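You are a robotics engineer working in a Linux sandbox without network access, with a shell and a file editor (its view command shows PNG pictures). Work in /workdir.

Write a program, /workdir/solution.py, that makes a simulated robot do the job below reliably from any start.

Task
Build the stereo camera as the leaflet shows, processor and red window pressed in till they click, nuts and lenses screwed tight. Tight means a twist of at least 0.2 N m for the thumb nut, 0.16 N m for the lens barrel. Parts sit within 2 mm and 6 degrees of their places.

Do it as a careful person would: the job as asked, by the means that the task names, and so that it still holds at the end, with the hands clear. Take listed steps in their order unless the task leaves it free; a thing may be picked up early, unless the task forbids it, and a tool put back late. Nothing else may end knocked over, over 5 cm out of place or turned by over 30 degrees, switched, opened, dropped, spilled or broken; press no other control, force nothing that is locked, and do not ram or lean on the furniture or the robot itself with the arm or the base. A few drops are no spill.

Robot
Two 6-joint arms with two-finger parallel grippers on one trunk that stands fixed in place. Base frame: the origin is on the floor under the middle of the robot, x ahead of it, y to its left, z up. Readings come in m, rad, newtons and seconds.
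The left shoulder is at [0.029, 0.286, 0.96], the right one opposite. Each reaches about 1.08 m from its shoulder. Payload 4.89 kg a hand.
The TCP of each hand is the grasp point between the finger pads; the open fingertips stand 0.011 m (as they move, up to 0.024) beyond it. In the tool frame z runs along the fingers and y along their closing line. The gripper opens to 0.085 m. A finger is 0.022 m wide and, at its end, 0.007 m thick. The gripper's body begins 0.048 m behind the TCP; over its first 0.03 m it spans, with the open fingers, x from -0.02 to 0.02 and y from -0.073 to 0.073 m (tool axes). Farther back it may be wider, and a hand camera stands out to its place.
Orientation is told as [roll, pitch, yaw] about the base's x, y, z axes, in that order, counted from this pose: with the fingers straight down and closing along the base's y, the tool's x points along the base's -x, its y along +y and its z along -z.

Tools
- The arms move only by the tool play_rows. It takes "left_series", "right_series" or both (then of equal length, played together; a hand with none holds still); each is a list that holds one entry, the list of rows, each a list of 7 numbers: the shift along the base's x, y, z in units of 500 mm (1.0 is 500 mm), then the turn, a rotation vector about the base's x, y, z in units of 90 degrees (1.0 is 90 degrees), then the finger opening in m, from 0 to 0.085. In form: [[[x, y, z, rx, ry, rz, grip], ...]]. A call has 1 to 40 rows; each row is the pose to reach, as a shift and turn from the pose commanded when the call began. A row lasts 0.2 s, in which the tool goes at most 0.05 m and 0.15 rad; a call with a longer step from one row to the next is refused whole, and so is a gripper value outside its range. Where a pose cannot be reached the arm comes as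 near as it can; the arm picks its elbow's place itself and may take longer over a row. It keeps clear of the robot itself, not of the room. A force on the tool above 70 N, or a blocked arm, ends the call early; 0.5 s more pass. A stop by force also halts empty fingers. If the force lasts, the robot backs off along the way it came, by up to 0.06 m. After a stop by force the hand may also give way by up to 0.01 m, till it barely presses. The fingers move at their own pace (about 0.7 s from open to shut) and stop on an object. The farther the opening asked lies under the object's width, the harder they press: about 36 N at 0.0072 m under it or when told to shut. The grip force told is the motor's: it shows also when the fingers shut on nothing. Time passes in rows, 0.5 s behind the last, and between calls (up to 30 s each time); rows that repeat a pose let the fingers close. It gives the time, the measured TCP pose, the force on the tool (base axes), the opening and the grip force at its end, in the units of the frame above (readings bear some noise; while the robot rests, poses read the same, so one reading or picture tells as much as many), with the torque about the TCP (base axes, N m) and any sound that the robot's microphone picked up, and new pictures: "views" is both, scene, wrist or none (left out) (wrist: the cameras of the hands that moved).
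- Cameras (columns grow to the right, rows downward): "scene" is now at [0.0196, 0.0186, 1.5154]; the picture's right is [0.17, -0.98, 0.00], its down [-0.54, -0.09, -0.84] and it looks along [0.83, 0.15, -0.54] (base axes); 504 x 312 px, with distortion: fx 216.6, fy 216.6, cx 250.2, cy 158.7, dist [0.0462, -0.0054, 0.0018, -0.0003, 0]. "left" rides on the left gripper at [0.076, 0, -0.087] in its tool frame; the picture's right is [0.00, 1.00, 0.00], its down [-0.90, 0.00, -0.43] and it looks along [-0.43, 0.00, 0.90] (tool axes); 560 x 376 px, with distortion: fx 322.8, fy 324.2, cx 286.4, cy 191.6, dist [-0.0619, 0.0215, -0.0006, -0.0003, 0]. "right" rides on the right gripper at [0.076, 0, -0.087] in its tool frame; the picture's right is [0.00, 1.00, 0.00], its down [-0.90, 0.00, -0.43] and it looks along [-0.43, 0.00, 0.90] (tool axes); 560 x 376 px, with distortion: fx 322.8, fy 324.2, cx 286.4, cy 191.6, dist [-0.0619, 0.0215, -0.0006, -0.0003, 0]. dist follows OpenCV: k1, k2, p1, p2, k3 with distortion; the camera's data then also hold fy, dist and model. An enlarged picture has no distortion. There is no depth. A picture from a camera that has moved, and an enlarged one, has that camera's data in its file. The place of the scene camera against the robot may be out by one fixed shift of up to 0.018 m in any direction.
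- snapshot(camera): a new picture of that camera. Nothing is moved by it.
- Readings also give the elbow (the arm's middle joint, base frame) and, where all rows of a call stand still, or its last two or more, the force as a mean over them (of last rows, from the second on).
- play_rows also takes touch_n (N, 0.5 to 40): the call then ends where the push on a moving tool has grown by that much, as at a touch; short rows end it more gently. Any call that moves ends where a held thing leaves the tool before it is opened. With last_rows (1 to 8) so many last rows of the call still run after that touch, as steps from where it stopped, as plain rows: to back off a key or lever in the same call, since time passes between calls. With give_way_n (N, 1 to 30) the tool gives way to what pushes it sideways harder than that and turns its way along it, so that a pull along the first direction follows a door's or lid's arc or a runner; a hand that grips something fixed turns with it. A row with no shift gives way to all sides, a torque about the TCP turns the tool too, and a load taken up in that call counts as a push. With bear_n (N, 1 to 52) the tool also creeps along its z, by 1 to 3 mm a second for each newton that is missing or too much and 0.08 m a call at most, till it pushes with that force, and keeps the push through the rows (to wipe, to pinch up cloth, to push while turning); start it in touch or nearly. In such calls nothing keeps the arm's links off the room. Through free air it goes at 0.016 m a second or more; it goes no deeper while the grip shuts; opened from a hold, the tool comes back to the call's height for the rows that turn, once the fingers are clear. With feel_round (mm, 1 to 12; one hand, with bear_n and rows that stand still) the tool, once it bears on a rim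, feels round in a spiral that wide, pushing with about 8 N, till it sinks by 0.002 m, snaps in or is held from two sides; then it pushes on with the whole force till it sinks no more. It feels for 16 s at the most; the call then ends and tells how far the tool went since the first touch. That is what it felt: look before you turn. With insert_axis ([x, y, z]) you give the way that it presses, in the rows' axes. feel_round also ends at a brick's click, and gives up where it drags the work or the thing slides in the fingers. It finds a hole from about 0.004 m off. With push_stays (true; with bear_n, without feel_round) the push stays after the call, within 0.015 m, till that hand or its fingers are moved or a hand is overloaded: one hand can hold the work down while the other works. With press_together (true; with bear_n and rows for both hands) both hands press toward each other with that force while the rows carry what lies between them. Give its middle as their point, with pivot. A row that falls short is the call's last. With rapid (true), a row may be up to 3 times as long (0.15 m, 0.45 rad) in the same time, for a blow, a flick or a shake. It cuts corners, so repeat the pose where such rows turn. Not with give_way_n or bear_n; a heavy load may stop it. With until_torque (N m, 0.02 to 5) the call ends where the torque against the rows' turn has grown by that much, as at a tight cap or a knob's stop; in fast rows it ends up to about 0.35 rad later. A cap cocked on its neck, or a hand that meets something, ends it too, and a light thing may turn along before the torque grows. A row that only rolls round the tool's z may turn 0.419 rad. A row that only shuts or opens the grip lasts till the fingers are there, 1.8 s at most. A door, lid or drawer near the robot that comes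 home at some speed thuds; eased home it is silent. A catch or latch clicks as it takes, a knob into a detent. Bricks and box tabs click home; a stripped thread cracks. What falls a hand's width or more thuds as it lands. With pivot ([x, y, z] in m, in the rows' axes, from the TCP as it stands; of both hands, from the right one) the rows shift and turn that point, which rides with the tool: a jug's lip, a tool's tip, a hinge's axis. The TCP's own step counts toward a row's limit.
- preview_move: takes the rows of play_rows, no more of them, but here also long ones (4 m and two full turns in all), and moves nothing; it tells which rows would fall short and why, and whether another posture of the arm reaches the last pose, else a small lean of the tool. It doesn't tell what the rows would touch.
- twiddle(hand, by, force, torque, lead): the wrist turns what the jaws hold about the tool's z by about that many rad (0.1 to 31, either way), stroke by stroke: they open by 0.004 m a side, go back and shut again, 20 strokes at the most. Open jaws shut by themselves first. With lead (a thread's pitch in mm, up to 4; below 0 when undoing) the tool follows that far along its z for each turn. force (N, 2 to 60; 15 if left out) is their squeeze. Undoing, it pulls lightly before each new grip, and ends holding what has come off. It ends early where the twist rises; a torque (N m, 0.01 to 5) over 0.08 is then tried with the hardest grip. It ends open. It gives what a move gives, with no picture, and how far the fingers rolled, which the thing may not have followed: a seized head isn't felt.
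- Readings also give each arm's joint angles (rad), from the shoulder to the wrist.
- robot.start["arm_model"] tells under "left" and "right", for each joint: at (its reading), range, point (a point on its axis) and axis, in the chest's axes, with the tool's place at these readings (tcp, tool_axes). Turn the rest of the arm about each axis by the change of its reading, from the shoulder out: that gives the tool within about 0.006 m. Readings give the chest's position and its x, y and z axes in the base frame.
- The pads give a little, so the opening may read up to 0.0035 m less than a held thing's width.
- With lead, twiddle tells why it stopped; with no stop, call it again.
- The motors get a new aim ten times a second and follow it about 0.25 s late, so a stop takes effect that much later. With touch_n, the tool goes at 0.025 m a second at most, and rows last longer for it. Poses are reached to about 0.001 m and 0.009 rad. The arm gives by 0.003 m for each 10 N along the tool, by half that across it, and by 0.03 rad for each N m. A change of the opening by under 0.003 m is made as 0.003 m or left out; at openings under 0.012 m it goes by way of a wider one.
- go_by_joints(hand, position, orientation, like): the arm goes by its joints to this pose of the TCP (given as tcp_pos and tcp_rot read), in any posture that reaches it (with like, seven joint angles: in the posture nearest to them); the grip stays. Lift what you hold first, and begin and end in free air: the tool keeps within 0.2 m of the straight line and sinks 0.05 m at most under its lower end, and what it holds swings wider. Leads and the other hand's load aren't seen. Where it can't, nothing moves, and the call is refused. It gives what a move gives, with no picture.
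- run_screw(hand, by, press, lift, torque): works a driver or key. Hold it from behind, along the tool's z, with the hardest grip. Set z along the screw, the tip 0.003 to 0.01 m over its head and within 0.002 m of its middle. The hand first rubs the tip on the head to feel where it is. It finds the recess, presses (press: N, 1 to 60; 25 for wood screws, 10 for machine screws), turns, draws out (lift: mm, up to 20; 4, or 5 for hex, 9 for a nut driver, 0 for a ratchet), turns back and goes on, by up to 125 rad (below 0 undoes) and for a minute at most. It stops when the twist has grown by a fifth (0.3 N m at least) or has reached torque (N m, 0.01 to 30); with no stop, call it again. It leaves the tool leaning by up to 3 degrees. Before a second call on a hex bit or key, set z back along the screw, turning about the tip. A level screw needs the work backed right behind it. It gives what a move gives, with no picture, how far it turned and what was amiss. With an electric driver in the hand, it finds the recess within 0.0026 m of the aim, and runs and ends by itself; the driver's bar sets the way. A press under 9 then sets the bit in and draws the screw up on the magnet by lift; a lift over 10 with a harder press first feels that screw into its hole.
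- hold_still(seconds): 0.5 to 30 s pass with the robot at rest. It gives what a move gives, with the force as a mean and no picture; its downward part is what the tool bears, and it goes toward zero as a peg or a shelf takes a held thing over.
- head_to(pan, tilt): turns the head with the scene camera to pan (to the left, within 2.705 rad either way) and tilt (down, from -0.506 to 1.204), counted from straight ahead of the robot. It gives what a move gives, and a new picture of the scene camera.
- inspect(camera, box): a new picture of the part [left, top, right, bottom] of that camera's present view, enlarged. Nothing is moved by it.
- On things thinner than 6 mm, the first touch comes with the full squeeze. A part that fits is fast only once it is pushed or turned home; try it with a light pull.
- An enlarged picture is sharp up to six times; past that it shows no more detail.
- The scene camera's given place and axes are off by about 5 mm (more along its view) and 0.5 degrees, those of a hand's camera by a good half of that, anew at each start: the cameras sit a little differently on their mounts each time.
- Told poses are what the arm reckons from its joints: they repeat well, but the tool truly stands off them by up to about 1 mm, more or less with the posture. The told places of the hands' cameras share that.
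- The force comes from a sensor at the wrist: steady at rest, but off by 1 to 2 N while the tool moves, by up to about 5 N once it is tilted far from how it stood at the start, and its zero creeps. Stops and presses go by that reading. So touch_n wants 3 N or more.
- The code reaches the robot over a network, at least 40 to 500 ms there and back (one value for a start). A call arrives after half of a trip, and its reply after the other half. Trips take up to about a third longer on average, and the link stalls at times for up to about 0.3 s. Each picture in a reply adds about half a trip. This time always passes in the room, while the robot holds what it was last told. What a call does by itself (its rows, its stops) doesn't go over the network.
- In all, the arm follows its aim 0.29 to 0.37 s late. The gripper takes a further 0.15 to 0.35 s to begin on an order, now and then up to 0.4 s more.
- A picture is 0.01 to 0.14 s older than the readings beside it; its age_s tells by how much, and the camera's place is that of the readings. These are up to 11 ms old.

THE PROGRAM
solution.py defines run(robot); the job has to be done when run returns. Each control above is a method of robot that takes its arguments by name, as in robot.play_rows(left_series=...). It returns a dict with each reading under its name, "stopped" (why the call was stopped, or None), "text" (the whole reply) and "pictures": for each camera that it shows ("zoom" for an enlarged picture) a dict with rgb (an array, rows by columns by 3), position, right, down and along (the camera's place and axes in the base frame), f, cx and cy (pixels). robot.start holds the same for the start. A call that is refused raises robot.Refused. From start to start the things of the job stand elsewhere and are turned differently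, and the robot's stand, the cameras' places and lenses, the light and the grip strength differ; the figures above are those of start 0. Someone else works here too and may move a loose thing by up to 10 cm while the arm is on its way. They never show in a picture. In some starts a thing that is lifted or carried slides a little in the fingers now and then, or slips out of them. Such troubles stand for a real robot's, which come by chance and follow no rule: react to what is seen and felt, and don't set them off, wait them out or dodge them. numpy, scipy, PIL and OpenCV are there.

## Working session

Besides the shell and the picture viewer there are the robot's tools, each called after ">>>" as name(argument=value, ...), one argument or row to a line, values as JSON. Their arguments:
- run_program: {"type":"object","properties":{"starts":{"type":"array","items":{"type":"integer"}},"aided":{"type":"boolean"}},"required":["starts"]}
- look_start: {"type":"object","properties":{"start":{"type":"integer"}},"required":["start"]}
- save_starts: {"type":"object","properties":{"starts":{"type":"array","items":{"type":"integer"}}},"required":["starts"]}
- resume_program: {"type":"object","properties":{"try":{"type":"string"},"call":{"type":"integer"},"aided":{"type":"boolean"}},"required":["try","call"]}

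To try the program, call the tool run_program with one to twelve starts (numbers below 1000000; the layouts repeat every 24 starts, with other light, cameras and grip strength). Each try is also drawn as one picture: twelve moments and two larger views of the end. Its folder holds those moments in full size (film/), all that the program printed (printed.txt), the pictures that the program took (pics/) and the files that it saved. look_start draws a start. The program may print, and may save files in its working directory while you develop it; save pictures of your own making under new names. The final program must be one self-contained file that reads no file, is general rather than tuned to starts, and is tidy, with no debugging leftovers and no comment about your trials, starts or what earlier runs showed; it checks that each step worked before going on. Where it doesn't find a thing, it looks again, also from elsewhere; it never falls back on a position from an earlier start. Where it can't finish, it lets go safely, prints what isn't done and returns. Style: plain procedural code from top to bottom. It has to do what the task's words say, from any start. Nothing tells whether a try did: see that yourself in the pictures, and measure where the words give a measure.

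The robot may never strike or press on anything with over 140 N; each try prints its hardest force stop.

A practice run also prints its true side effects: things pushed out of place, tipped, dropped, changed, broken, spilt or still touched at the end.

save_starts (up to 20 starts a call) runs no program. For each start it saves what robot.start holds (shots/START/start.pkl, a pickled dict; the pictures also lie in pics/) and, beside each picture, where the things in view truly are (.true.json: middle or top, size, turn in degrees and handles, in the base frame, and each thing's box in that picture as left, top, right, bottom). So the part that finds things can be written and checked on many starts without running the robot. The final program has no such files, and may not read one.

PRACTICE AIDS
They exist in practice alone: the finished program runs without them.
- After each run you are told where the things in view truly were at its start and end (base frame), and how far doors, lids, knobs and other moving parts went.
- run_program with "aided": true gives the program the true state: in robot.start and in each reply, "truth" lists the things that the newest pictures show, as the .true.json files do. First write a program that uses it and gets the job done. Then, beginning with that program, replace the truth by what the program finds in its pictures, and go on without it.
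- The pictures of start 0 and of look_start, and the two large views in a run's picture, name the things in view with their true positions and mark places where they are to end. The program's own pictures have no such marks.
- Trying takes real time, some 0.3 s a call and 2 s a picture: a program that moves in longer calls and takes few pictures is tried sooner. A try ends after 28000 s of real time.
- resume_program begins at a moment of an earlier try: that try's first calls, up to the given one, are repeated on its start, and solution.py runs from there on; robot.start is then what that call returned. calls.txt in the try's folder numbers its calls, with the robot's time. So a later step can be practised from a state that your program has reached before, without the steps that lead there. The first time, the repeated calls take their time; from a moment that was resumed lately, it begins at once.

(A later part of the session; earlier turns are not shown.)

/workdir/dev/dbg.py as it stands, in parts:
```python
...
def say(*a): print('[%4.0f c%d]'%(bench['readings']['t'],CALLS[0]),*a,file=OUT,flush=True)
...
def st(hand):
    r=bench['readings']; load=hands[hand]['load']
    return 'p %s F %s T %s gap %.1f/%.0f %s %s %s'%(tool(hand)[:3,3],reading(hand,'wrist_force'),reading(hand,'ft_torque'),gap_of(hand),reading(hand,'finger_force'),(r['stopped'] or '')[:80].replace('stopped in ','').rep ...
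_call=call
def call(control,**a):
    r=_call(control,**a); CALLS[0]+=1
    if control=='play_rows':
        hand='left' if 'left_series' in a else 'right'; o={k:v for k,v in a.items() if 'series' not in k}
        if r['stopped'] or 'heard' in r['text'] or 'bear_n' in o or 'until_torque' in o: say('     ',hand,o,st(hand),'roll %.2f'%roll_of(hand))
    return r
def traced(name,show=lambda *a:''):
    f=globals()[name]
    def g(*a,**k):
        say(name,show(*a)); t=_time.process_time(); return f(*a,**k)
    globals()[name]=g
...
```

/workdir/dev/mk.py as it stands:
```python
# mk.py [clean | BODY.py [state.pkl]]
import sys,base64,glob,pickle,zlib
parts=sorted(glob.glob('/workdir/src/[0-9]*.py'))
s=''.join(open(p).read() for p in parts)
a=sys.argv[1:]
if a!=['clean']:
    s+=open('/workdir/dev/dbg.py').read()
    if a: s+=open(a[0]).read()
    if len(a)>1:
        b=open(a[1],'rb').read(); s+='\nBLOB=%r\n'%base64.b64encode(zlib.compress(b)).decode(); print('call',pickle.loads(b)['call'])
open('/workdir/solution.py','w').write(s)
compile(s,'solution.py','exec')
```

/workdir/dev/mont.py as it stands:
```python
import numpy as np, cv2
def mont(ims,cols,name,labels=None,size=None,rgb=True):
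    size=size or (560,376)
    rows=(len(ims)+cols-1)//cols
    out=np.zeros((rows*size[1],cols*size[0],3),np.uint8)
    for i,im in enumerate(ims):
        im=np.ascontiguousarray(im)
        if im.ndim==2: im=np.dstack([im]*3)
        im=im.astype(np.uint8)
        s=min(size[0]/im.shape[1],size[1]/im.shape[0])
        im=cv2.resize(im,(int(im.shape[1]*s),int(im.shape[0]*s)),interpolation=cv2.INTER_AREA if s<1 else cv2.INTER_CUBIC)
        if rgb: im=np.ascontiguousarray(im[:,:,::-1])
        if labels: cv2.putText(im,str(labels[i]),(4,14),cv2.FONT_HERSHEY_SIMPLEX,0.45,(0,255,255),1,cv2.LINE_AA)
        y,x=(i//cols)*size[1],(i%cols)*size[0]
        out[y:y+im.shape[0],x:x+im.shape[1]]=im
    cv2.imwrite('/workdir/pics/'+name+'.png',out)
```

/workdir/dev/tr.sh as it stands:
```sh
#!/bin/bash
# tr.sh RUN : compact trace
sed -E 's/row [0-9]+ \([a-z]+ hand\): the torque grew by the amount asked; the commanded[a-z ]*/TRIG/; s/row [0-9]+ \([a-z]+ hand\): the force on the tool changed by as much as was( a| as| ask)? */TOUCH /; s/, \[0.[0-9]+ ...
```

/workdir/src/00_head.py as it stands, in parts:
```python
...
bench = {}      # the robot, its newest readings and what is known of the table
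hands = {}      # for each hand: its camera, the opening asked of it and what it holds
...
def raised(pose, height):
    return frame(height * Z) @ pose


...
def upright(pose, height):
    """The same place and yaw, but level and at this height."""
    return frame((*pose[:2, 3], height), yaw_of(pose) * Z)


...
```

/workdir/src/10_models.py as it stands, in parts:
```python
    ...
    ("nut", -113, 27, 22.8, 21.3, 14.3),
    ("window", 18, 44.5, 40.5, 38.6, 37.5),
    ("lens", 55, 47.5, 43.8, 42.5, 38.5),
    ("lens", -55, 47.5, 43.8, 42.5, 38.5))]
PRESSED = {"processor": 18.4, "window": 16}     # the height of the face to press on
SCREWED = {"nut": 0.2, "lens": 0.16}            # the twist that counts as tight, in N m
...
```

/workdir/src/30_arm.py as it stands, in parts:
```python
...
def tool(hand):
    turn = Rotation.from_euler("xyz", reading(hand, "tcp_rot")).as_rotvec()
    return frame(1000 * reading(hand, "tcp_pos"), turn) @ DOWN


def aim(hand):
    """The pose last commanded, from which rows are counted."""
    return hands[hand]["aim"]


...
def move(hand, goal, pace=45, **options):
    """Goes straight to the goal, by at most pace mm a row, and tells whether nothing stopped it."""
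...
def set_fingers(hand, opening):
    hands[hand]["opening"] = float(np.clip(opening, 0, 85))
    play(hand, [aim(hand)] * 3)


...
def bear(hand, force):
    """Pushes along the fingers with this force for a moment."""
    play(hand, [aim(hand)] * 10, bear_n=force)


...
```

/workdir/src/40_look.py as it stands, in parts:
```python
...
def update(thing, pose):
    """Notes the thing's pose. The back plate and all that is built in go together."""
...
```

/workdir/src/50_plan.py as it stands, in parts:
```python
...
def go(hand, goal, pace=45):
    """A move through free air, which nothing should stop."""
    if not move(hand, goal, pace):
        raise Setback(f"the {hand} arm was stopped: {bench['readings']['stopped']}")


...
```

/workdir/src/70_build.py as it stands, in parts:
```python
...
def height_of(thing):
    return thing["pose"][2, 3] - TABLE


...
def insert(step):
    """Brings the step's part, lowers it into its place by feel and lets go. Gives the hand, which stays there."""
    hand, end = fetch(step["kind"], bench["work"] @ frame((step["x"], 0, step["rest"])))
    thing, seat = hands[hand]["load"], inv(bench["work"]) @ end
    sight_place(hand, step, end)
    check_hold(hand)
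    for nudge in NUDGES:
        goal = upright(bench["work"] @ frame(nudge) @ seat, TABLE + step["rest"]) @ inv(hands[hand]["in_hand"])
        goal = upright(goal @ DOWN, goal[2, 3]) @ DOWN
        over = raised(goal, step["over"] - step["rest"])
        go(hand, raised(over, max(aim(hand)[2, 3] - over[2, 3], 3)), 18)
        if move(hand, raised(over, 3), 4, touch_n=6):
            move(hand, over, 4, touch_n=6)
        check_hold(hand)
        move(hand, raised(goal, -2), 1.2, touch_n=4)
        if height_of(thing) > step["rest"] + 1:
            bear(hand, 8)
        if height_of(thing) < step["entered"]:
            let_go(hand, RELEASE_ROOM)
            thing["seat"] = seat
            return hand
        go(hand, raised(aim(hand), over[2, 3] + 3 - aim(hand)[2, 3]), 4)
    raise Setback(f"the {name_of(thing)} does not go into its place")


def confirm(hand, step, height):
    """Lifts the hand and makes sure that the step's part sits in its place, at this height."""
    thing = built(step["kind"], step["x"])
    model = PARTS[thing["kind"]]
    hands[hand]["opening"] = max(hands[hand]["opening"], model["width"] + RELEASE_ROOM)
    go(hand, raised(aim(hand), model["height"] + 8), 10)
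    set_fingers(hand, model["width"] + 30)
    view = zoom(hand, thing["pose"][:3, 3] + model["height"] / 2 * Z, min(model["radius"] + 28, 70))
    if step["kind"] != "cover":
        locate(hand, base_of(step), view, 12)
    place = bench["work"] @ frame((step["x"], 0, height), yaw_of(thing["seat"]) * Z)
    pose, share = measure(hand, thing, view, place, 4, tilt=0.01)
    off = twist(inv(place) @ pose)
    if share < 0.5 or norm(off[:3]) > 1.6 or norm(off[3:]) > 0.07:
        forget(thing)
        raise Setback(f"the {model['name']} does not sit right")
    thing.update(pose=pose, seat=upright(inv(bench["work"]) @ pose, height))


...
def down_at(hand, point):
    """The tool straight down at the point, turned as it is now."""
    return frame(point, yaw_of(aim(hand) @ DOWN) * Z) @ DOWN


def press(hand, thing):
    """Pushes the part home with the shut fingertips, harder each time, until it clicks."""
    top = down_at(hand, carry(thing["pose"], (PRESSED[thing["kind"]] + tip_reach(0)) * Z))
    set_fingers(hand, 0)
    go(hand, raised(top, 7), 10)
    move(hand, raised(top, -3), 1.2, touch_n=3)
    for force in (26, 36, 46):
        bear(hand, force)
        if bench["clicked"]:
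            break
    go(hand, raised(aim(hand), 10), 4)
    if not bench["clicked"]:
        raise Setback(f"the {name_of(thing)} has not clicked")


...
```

```bash
cd /workdir; dev/tr.sh 029_start2 | sed -n '/step 9 window/,/step 10 lens/p'; grep -n "snap\|click" runs/029_start2/trace.txt runs/024_start1/trace.txt | cut -c1-220; ls runs/029_start2 | grep state
```

```text
[ 656 c376] === step 9 window 18
[ 656 c376] pick ('left', 'window', ([710.11, -0.24]), 'lean 0.00', 'posture', ([152.04, -0.4 , 0.14]))
[ 667 c380] see 14 window share 1.00 n 87 d [ 0.53 0.21 -0.11] [0.01 0.03 0. ] at [710.63 -0.02 739.89]
[ 672 c384] see 15 window share 0.99 n 78 d [ 0.27 -0.37 -0.03] [-0.01 0. 0. ] at [710.9 -0.39 739.86]
[ 680 c387] see 16 cover share 0.93 n 163 d [ 0.26 -0.79 0.14] [ 0.1 0.02 -0.03] at [775.32 256.25 750.14]
[ 680 c388] see 17 window share 0.95 n 78 d [ 0.02 -0. -0.05] [ 0.02 0.06 -0. ] at [791.49 299.62 800.01]
[ 685 c392] see 18 window share 0.99 n 78 d [ 0.06 -0.03 -0.07] [-0.04 -0. 0. ] at [778.3 273.96 784.79]
[ 688 c393] left {'touch_n': 4} p [778.9 273.8 809.9] F [-0.6 -0.5 0.8] T [ 0.02 -0.1 -0.04] gap 22.0/22 TOUCH load [18.02 0.03 39.12] roll 1.13
[ 688 c393] let_go p [778.9 273.8 809.9] F [-0.6 -0.5 0.8] T [ 0.02 -0.1 -0.04] gap 22.0/22 TOUCH load [18.02 0.03 39.12]
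[ 689 c394] left {} p [778.9 273.8 809.9] F [-0.8 -0.5 -0.1] T [ 0.02 -0.13 -0.03] gap 27.5/0 snap roll 1.13
[ 689 c394] confirm ('window', 38.6)
[ 693 c397] see 19 cover share 0.94 n 155 d [-0.2 0.08 0.1 ] [ 0.01 -0. -0.07] at [775.2 256.07 750.1 ]
[ 693 c397] see 20 window share 1.00 n 87 d [ 0.3 -0.18 0.02] [ 0.03 -0.06 0. ] at [779.07 273.95 778.72]
[ 699 c400] left {'touch_n': 3} p [779.2 273.7 819. ] F [ 0.1 -0.5 1.2] T [ 0.04 0. -0.02] gap 0.0/12 TOUCH roll 1.13
[ 702 c401] left {'bear_n': 26} p [779.3 273.6 818.7] F [-7.3 0.7 26.9] T [ 0.02 0.14 -0.01] gap 0.0/12 roll 1.13
[ 703 c402] confirm ('window', 37.5)
[ 707 c405] see 21 cover share 0.90 n 142 d [ 0.33 -0.03 0.1 ] [ 0.05 0.07 -0.01] at [775.3 256.39 750.1 ]
[ 707 c405] see 22 window share 1.00 n 87 d [ 0.64 -0.28 0.35] [ 0.01 -0.04 -0. ] at [779.38 274.61 777.93]
[ 707 c405] === step 10 lens 55
runs/029_start2/trace.txt:57:[ 689 c394]       left {} p [778.9 273.8 809.9] F [-0.8 -0.5 -0.1] T [ 0.02 -0.13 -0.03] gap 27.5/0  snap  roll 1.13
runs/024_start1/trace.txt:44:[  91 c71]       left {'bear_n': 26} p [824.5 131.6 795. ] F [-7.   3.  26.7] T [-0.04  0.27  0.01] gap 0.0/27  snap  roll 0.15
runs/024_start1/trace.txt:214:[ 759 c443]       left {'bear_n': 26} p [823.3  93.9 817.9] F [-7.6  2.9 26.2] T [0.02 0.11 0.02] gap 0.0/27  snap  roll -1.12
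state_07_c271.pkl
state_08_c300.pkl
state_09_c376.pkl
state_10_c405.pkl
state_11_c471.pkl
```

```bash
cd /workdir; python3 -c "
import cv2,numpy as np
o=[]
for r in ('024_start9','024_start1','029_start2'):
    a=cv2.imread('runs/%s/film.png'%r); o.append(a[-int(a.shape[0]*0.40):,:640])
cv2.imwrite('pics/m2.png',cv2.resize(np.hstack(o),None,fx=1,fy=1))"; dev/tr.sh 024_start1 | sed -n '/step 9 window/,/step 10 lens/p'; ls runs/029_start2/ runs/029_start2/film | grep -v "^v0"
```

```text
[ 719 c418] === step 9 window 18
[ 719 c418] pick ('left', 'window', ([ 710.49, -120.76]), 'lean 0.00', 'posture', ([79.65, -0.53, 0.01]))
[ 725 c422] see 90 window share 1.00 n 87 d [ 0.36 -0.41 0.02] [0.01 0.03 0. ] at [ 710.85 -121.17 740.02]
[ 730 c426] see 91 window share 0.97 n 77 d [-0.35 -0.42 -0.01] [0.01 0.02 0. ] at [ 710.5 -121.59 740.01]
[ 737 c429] see 92 cover share 0.89 n 170 d [-0.26 -0.87 0.05] [-0.04 -0.02 -0.44] at [824.28 111.77 750.05]
[ 737 c430] see 93 window share 0.97 n 77 d [ 0.01 -0.03 -0.06] [0.05 0.15 0. ] at [829.73 65.9 799.55]
[ 742 c434] see 94 window share 1.00 n 77 d [ 0.04 -0.01 -0.07] [0.08 0.06 0. ] at [823.1 94.12 784.85]
[ 745 c435] left {'touch_n': 4} p [823.2 94. 810.4] F [-0.4 0. 1.2] T [-0.02 -0.1 0.01] gap 21.6/37 TOUCH load [18.14 0.52 39.35] roll -1.12
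[ 745 c435] let_go p [823.2 94. 810.4] F [-0.4 0. 1.2] T [-0.02 -0.1 0.01] gap 21.6/37 TOUCH load [18.14 0.52 39.35]
[ 747 c436] confirm ('window', 38.6)
[ 750 c439] see 95 cover share 0.89 n 153 d [-0.56 -0.14 0.06] [ 0.03 0.03 -0.03] at [824.18 112.34 750.06]
[ 750 c439] see 96 window share 1.00 n 87 d [ 1.18 -0.4 0. ] [-0.04 -0.03 0. ] at [823. 93.93 778.65]
[ 756 c442] left {'touch_n': 3} p [823.3 93.9 819.4] F [-0.5 0.1 1.1] T [ 0. -0.08 0.01] gap 0.0/27 TOUCH roll -1.12
[ 759 c443] left {'bear_n': 26} p [823.3 93.9 817.9] F [-7.6 2.9 26.2] T [0.02 0.11 0.02] gap 0.0/27 snap roll -1.12
[ 760 c444] confirm ('window', 37.5)
[ 764 c447] see 97 cover share 0.88 n 147 d [-0.11 0.37 0.01] [0.01 0.03 0. ] at [824.56 112.42 750.01]
[ 764 c447] see 98 window share 1.00 n 63 d [ 1.44 -0.52 -0.01] [-0.04 0.01 0. ] at [823.47 93.74 777.49]
[ 764 c447] === step 10 lens 55
runs/029_start2/:
calls.txt
film
film.png
log.pkl
pics
printed.txt
solution.py
state_07_c271.pkl
state_08_c300.pkl
state_09_c376.pkl
state_10_c405.pkl
state_11_c471.pkl
trace.txt

runs/029_start2/film:
00_437s.png
01_465s.png
02_518s.png
03_574s.png
04_611s.png
05_648s.png
06_759s.png
07_784s.png
08_816s.png
09_896s.png
10_935s.png
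11_964s.png
```

View /workdir/pics/m2.png

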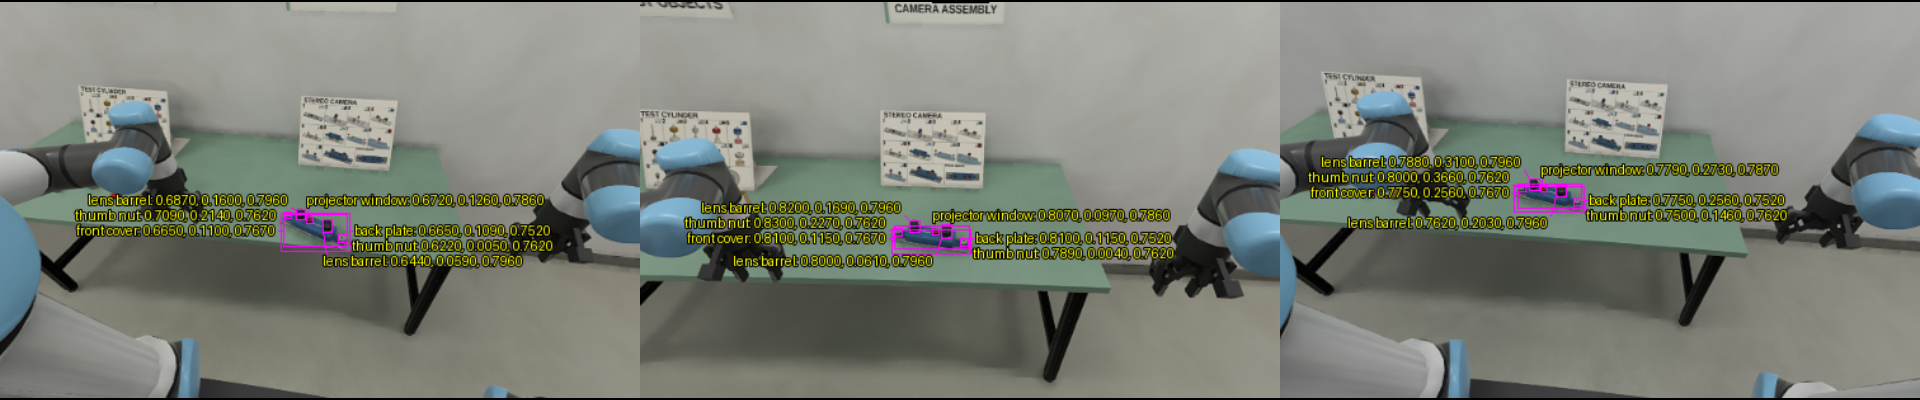

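```bash
cd /workdir; sed -n '385,403p' runs/029_start2/calls.txt | cut -c1-150; cat > dev/b_win.py <<'EOF'

def tr():
    r=bench['robot'].snapshot(camera='left'); CALLS[0]+=1
    return [t for t in r['truth'] if 'window' in t['name']]
def body(robot):
    hand='left'; hands[hand].update(aim=tool(hand),opening=0,load=None,out=True); hands['right']['aim']=tool('right')
    say(st(hand),tr()); say(robot.start['text'][:300])
    set_fingers(hand,28); say(st(hand),tr()); say(bench['readings']['text'][-300:])
    p=tool(hand)[:3,3].copy()
    go(hand,raised(aim(hand),24),10); set_fingers(hand,0); say(tr())
    top=down_at(hand,p+10*Z); go(hand,raised(top,5),10); move(hand, raised(top, -4), 1.2, touch_n=3)
    for f in (6,10,14,18,22,26,30,35,40,46):
        bear(hand,f); say(tr())
EOF
python3 dev/mk.py dev/b_win.py runs/029_start2/state_09_c376.pkl
```

```text
385 674.4 s play_rows
386 679.6 s play_rows
387 679.7 s inspect
388 680.2 s inspect
389 682.3 s play_rows
390 684.0 s play_rows
391 685.2 s play_rows
392 685.3 s inspect
393 687.6 s play_rows
394 689.4 s play_rows
395 691.0 s play_rows
396 692.9 s play_rows
397 693.0 s inspect
398 695.6 s play_rows
399 696.8 s play_rows
400 699.1 s play_rows
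401 701.9 s play_rows
402 703.4 s play_rows
403 705.0 s play_rows
call 376
```

>>> resume_program(
  try="029_start2",
  call=393,
  aided=true,
)

```text
start 2: the program ran to its end; ended at 722 s after 28 calls; force stops 0; side effects: sh window is still touched; picture: runs/030_start2/film.png
truly, at the start (base frame, m): back plate middle [0.776, 0.258, 0.752], turned 79.0 degrees; sensor board middle [0.678, 0.325, 0.747], turned 118.0 degrees; filter cell middle [0.707, 0.445, 0.747], turned 59.0 degrees; sensor board middle [0.647, -0.24, 0.747], turned 7.0 degrees; filter cell middle [0.654, 0.175, 0.747], turned -49.0 degrees; dot projector middle [0.726, -0.173, 0.752], turned -31.0 degrees; front cover middle [0.911, 0.097, 0.757], turned 88.0 degrees; processor module middle [0.857, 0.429, 0.749], turned -100.0 degrees; thumb nut middle [0.911, 0.327, 0.747], turned 56.0 degrees; thumb nut middle [0.762, -0.217, 0.747], turned 82.0 degrees; projector window middle [0.711, -0.001, 0.748], turned -56.0 degrees; lens barrel middle [0.92, 0.434, 0.756], turned -161.0 degrees; lens barrel middle [0.647, 0.048, 0.756], turned -138.0 degrees
truly, at the end (base frame, m): back plate middle [0.777, 0.257, 0.752], turned 78.0 degrees; sensor board middle [0.766, 0.203, 0.759], turned -102.0 degrees; filter cell middle [0.766, 0.202, 0.768], turned -46.0 degrees; front cover middle [0.777, 0.257, 0.767], turned 78.0 degrees; thumb nut middle [0.8, 0.367, 0.762], turned 82.0 degrees; thumb nut middle [0.77, -0.154, 0.747], turned 61.0 degrees; projector window middle [0.781, 0.274, 0.786], turned 23.0 degrees; lens barrel middle [0.92, 0.434, 0.756], turned -161.0 degrees; lens barrel middle [0.647, 0.048, 0.756], turned -138.0 degrees; leaflet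 middle [1.171, 0.037, 0.873], turned -91.0 degrees
```

```bash
cd /workdir; W=330 dev/tr.sh 030_start2 | grep -v "^left_\|^right_\|^chest\|^head"
```

```text
[ 684 c377] p [779.1 274. 810.1] F [-0.9 -0.3 0.7] T [ 0.03 -0.17 -0.01] gap 22.0/22 TOUCH [{'name': 'projector window', 'centre': [0.77, 0.27, 0.78], 'size': [0.02, 0.02, 0.01], 'yaw': 23.0, 'tilt': 1, 'foot_top_z': [0.77, 0.79]}]
[ 684 c377] t: 683.6
r
[ 686 c379] p [779.1 274. 810.2] F [-1. -0.4 -0.3] T [ 0.03 -0.16 -0.02] gap 27.5/0 [{'name': 'projector window', 'centre': [0.77, 0.27, 0.78], 'size': [0.02, 0.02, 0.01], 'yaw': 23.0, 'tilt': 0, 'foot_top_z': [0.77, 0.79]}]
[ 686 c379] int angles: [-0.84, -0.09, 0.0, 2.00, 1.90, 1.58, 0.10]
left joints allow a turn about the tool's z of: [4.18, -1.92]
[ 689 c382] [{'name': 'projector window', 'centre': [0.77, 0.27, 0.78], 'size': [0.02, 0.02, 0.01], 'yaw': 23.0, 'tilt': 0, 'foot_top_z': [0.77, 0.79]}]
[ 692 c384] left {'touch_n': 3} p [779.1 274. 818.9] F [-0.3 -0.6 0.8] T [ 0.06 -0.01 -0.02] gap 0.0/12 TOUCH roll 1.13
[ 695 c385] left {'bear_n': 6} p [779.5 274.1 818.6] F [-1. -0.1 5.8] T [ 0.11 -0.09 -0.01] gap 0.0/12 roll 1.13
[ 695 c386] [{'name': 'projector window', 'centre': [0.78, 0.27, 0.78], 'size': [0.02, 0.02, 0.01], 'yaw': 23.0, 'tilt': 0, 'foot_top_z': [0.77, 0.79]}]
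[ 698 c387] left {'bear_n': 10} p [779.5 274.1 817.6] F [-3.7 -0.2 10.3] T [ 0.03 0.07 -0.01] gap 0.0/12 snap roll 1.13
[ 698 c388] [{'name': 'projector window', 'centre': [0.78, 0.27, 0.78], 'size': [0.02, 0.02, 0.01], 'yaw': 23.0, 'tilt': 0, 'foot_top_z': [0.77, 0.79]}]
[ 701 c389] left {'bear_n': 14} p [779.6 274.1 817.5] F [-5.4 -0.1 15. ] T [ 0.03 0.1 -0.01] gap 0.0/12 roll 1.13
[ 701 c390] [{'name': 'projector window', 'centre': [0.78, 0.27, 0.78], 'size': [0.02, 0.02, 0.01], 'yaw': 23.0, 'tilt': 0, 'foot_top_z': [0.77, 0.79]}]
[ 704 c391] left {'bear_n': 18} p [779.7 274.1 817.5] F [-5.5 0.2 18.5] T [ 0.05 0.05 -0.01] gap 0.0/12 roll 1.13
[ 704 c392] [{'name': 'projector window', 'centre': [0.78, 0.27, 0.78], 'size': [0.02, 0.02, 0.01], 'yaw': 23.0, 'tilt': 0, 'foot_top_z': [0.77, 0.79]}]
[ 707 c393] left {'bear_n': 22} p [779.8 274.1 817.4] F [-6.5 0.4 22.1] T [ 0.04 0.09 -0.02] gap 0.0/12 roll 1.13
[ 707 c394] [{'name': 'projector window', 'centre': [0.78, 0.27, 0.78], 'size': [0.02, 0.02, 0.01], 'yaw': 23.0, 'tilt': 0, 'foot_top_z': [0.77, 0.79]}]
[ 710 c395] left {'bear_n': 26} p [779.9 274. 817.4] F [-5.4 0.8 25.6] T [ 0.01 0.06 -0.02] gap 0.0/12 roll 1.13
[ 710 c396] [{'name': 'projector window', 'centre': [0.78, 0.27, 0.78], 'size': [0.02, 0.02, 0.01], 'yaw': 23.0, 'tilt': 0, 'foot_top_z': [0.77, 0.79]}]
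[ 713 c397] left {'bear_n': 30} p [780. 274. 817.4] F [-6.5 1.1 29.9] T [ 0.02 0.08 -0.03] gap 0.0/12 roll 1.13
[ 713 c398] [{'name': 'projector window', 'centre': [0.78, 0.27, 0.78], 'size': [0.02, 0.02, 0.01], 'yaw': 23.0, 'tilt': 0, 'foot_top_z': [0.77, 0.79]}]
[ 716 c399] left {'bear_n': 35} p [780.1 274.1 817.5] F [-8.2 0.8 35.6] T [ 0.06 0.15 -0.01] gap 0.0/12 roll 1.13
[ 716 c400] [{'name': 'projector window', 'centre': [0.78, 0.27, 0.78], 'size': [0.02, 0.02, 0.01], 'yaw': 23.0, 'tilt': 0, 'foot_top_z': [0.77, 0.79]}]
[ 719 c401] left {'bear_n': 40} p [780.3 274. 817.5] F [-9.4 1.2 39.8] T [ 0.04 0.14 -0.01] gap 0.0/12 roll 1.13
[ 719 c402] [{'name': 'projector window', 'centre': [0.78, 0.27, 0.78], 'size': [0.02, 0.02, 0.01], 'yaw': 23.0, 'tilt': 0, 'foot_top_z': [0.77, 0.79]}]
[ 722 c403] left {'bear_n': 46} p [780.5 274. 817.4] F [-11. 1.4 45.6] T [ 0.06 0.2 -0.02] gap 0.0/12 roll 1.13
[ 722 c404] [{'name': 'projector window', 'centre': [0.78, 0.27, 0.78], 'size': [0.02, 0.02, 0.01], 'yaw': 23.0, 'tilt': 0, 'foot_top_z': [0.77, 0.79]}]
[ 722 c404] cpu 1
```

```bash
cd /workdir; grep -o "c[0-9]*\].*window.*" runs/030_start2/trace.txt | sed "s/'name.*centre'//; s/'size.*'tilt'//" | cut -c1-230 | head -7; export OMP_NUM_THREADS=1; python3 - <<'EOF'
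import cv2,numpy as np,sys
sys.path.insert(0,'dev')
from mont import mont
fs=['runs/029_start2/v020_window.jpg','runs/029_start2/v022_window.jpg','runs/024_start1/v096_window.jpg','runs/024_start1/v098_window.jpg']
mont([cv2.imread(f)[100:460,200:640] for f in fs],2,'m1',[f[5:] for f in fs],size=(660,540),rgb=False)
EOF
```

```text
c377] p [779.1 274.  810.1] F [-0.9 -0.3  0.7] T [ 0.03 -0.17 -0.01] gap 22.0/22 row 8 (left hand): the force on the tool changed by as much as was as   [{: [0.779, 0.274, 0.787], : 1, 'foot_top_z': [0.779, 0.795]}]
c379] p [779.1 274.  810.2] F [-1.  -0.4 -0.3] T [ 0.03 -0.16 -0.02] gap 27.5/0    [{: [0.779, 0.274, 0.787], : 0, 'foot_top_z': [0.779, 0.795]}]
c382] [{: [0.779, 0.274, 0.787], : 0, 'foot_top_z': [0.779, 0.795]}]
c386] [{: [0.78, 0.274, 0.787], : 0, 'foot_top_z': [0.779, 0.795]}]
c388] [{: [0.78, 0.274, 0.786], : 0, 'foot_top_z': [0.778, 0.794]}]
c390] [{: [0.78, 0.274, 0.786], : 0, 'foot_top_z': [0.778, 0.794]}]
c392] [{: [0.78, 0.274, 0.786], : 0, 'foot_top_z': [0.778, 0.794]}]
```

View /workdir/pics/m1.png

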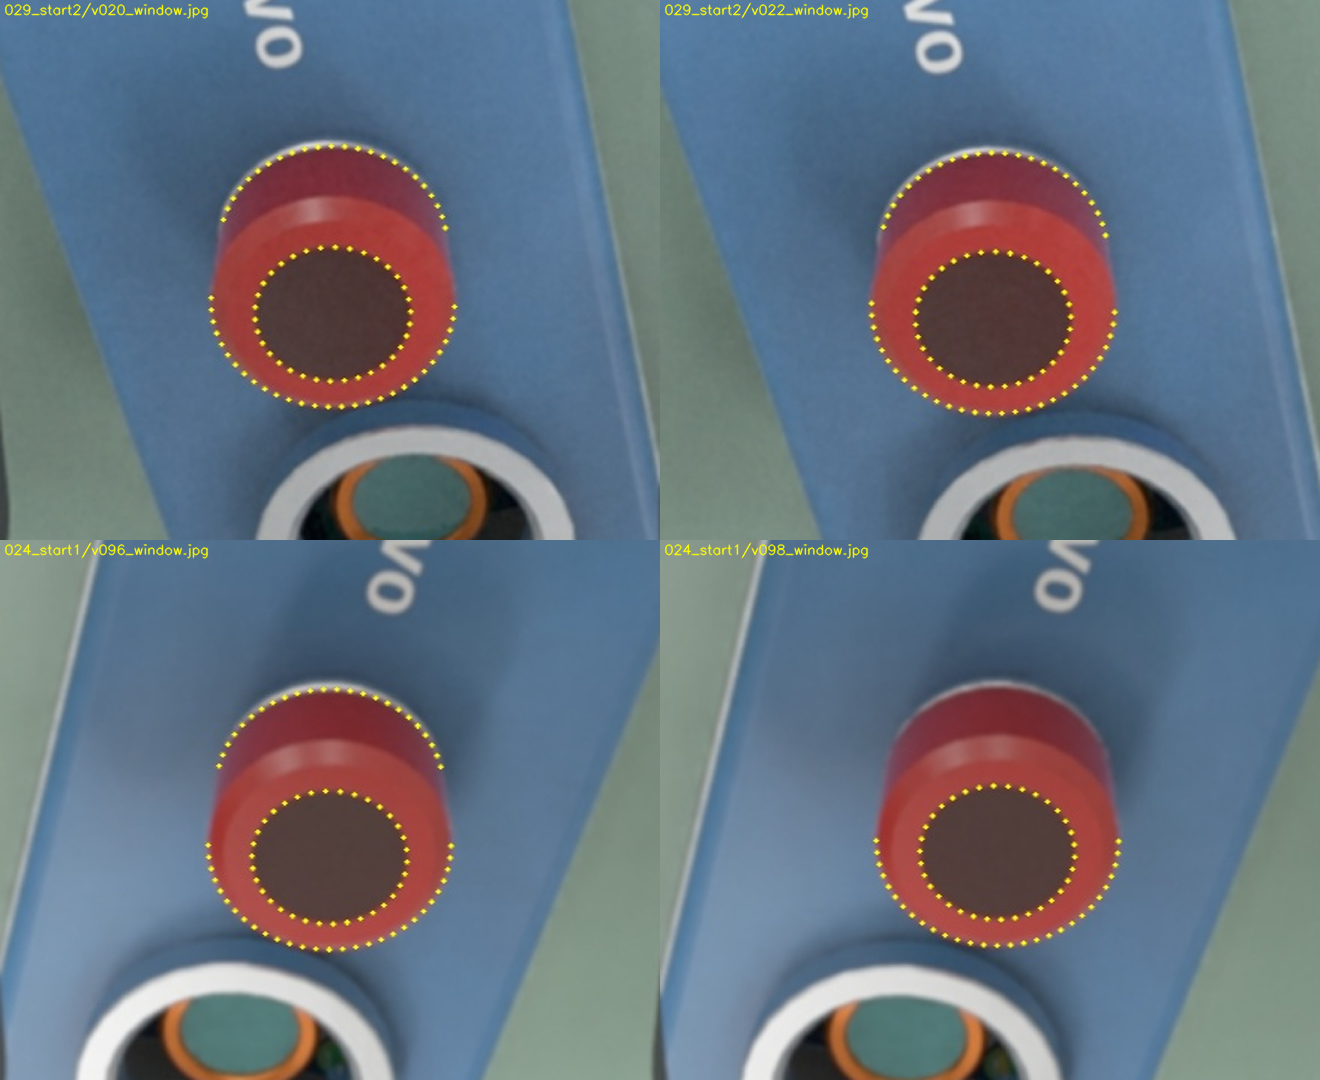

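```bash
cd /workdir; python3 - <<'EOF'
def sub(f,a,b):
    s=open(f).read(); assert s.count(a)==1,(f,a,s.count(a)); open(f,'w').write(s.replace(a,b))
sub('src/70_build.py','''        move(hand, raised(goal, -2), 1.2, touch_n=4)
        if height_of(thing) > step["rest"] + 1:
            bear(hand, 8)
''','''        move(hand, raised(goal, 0.5 if step["kind"] in PRESSED else -2), 1.2, touch_n=4)
        if height_of(thing) > step["rest"] + 1.5:
            bear(hand, 5)
''')
sub('src/70_build.py','''    thing.update(pose=pose, seat=upright(inv(bench["work"]) @ pose, height))
''','''    thing.update(pose=pose, seat=inv(bench["work"]) @ place)
''')
sub('src/10_models.py','''    ("window", 18, 44.5, 40.5, 38.6, 37.5),''','''    ("window", 18, 45, 41, 39, 37.9),''')
sub('src/10_models.py','''PRESSED = {"processor": 18.4, "window": 16}''','''PRESSED = {"processor": 18.4, "window": 15.7}''')
sub('src/70_build.py','for force in (26, 36, 46):','for force in (20, 32, 45):')
s=open('dev/dbg.py').read()
s=s.replace('''    r=_call(control,**a); CALLS[0]+=1
''','''    r=_call(control,**a); CALLS[0]+=1
    for t in r.get('truth') or []: TRUTH[(t['name'],round(t['centre'][0],2),round(t['centre'][1],2))]=(CALLS[0],t)
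''').replace('_call=call','_call=call; TRUTH={}')
s=s.replace('''def traced(name''','''def truths(since=3):
    return [(t['name'][:9],*[int(round(1000*c)) for c in t['centre']],int(t['yaw']),int(t.get('tilt',0))) for c,t in TRUTH.values() if c>CALLS[0]-since]
_confirm=confirm
def confirm(hand,step,h):
    try: _confirm(hand,step,h)
    finally: say('   truth',truths(1))
_look=look_around
def look_around(hand):
    c=CALLS[0]; _look(hand)
    if 'work' in bench: say('   truth',truths(CALLS[0]-c))
def traced(name''')
open('dev/dbg.py','w').write(s)
EOF
python3 dev/mk.py
```

```text
(no output)
```

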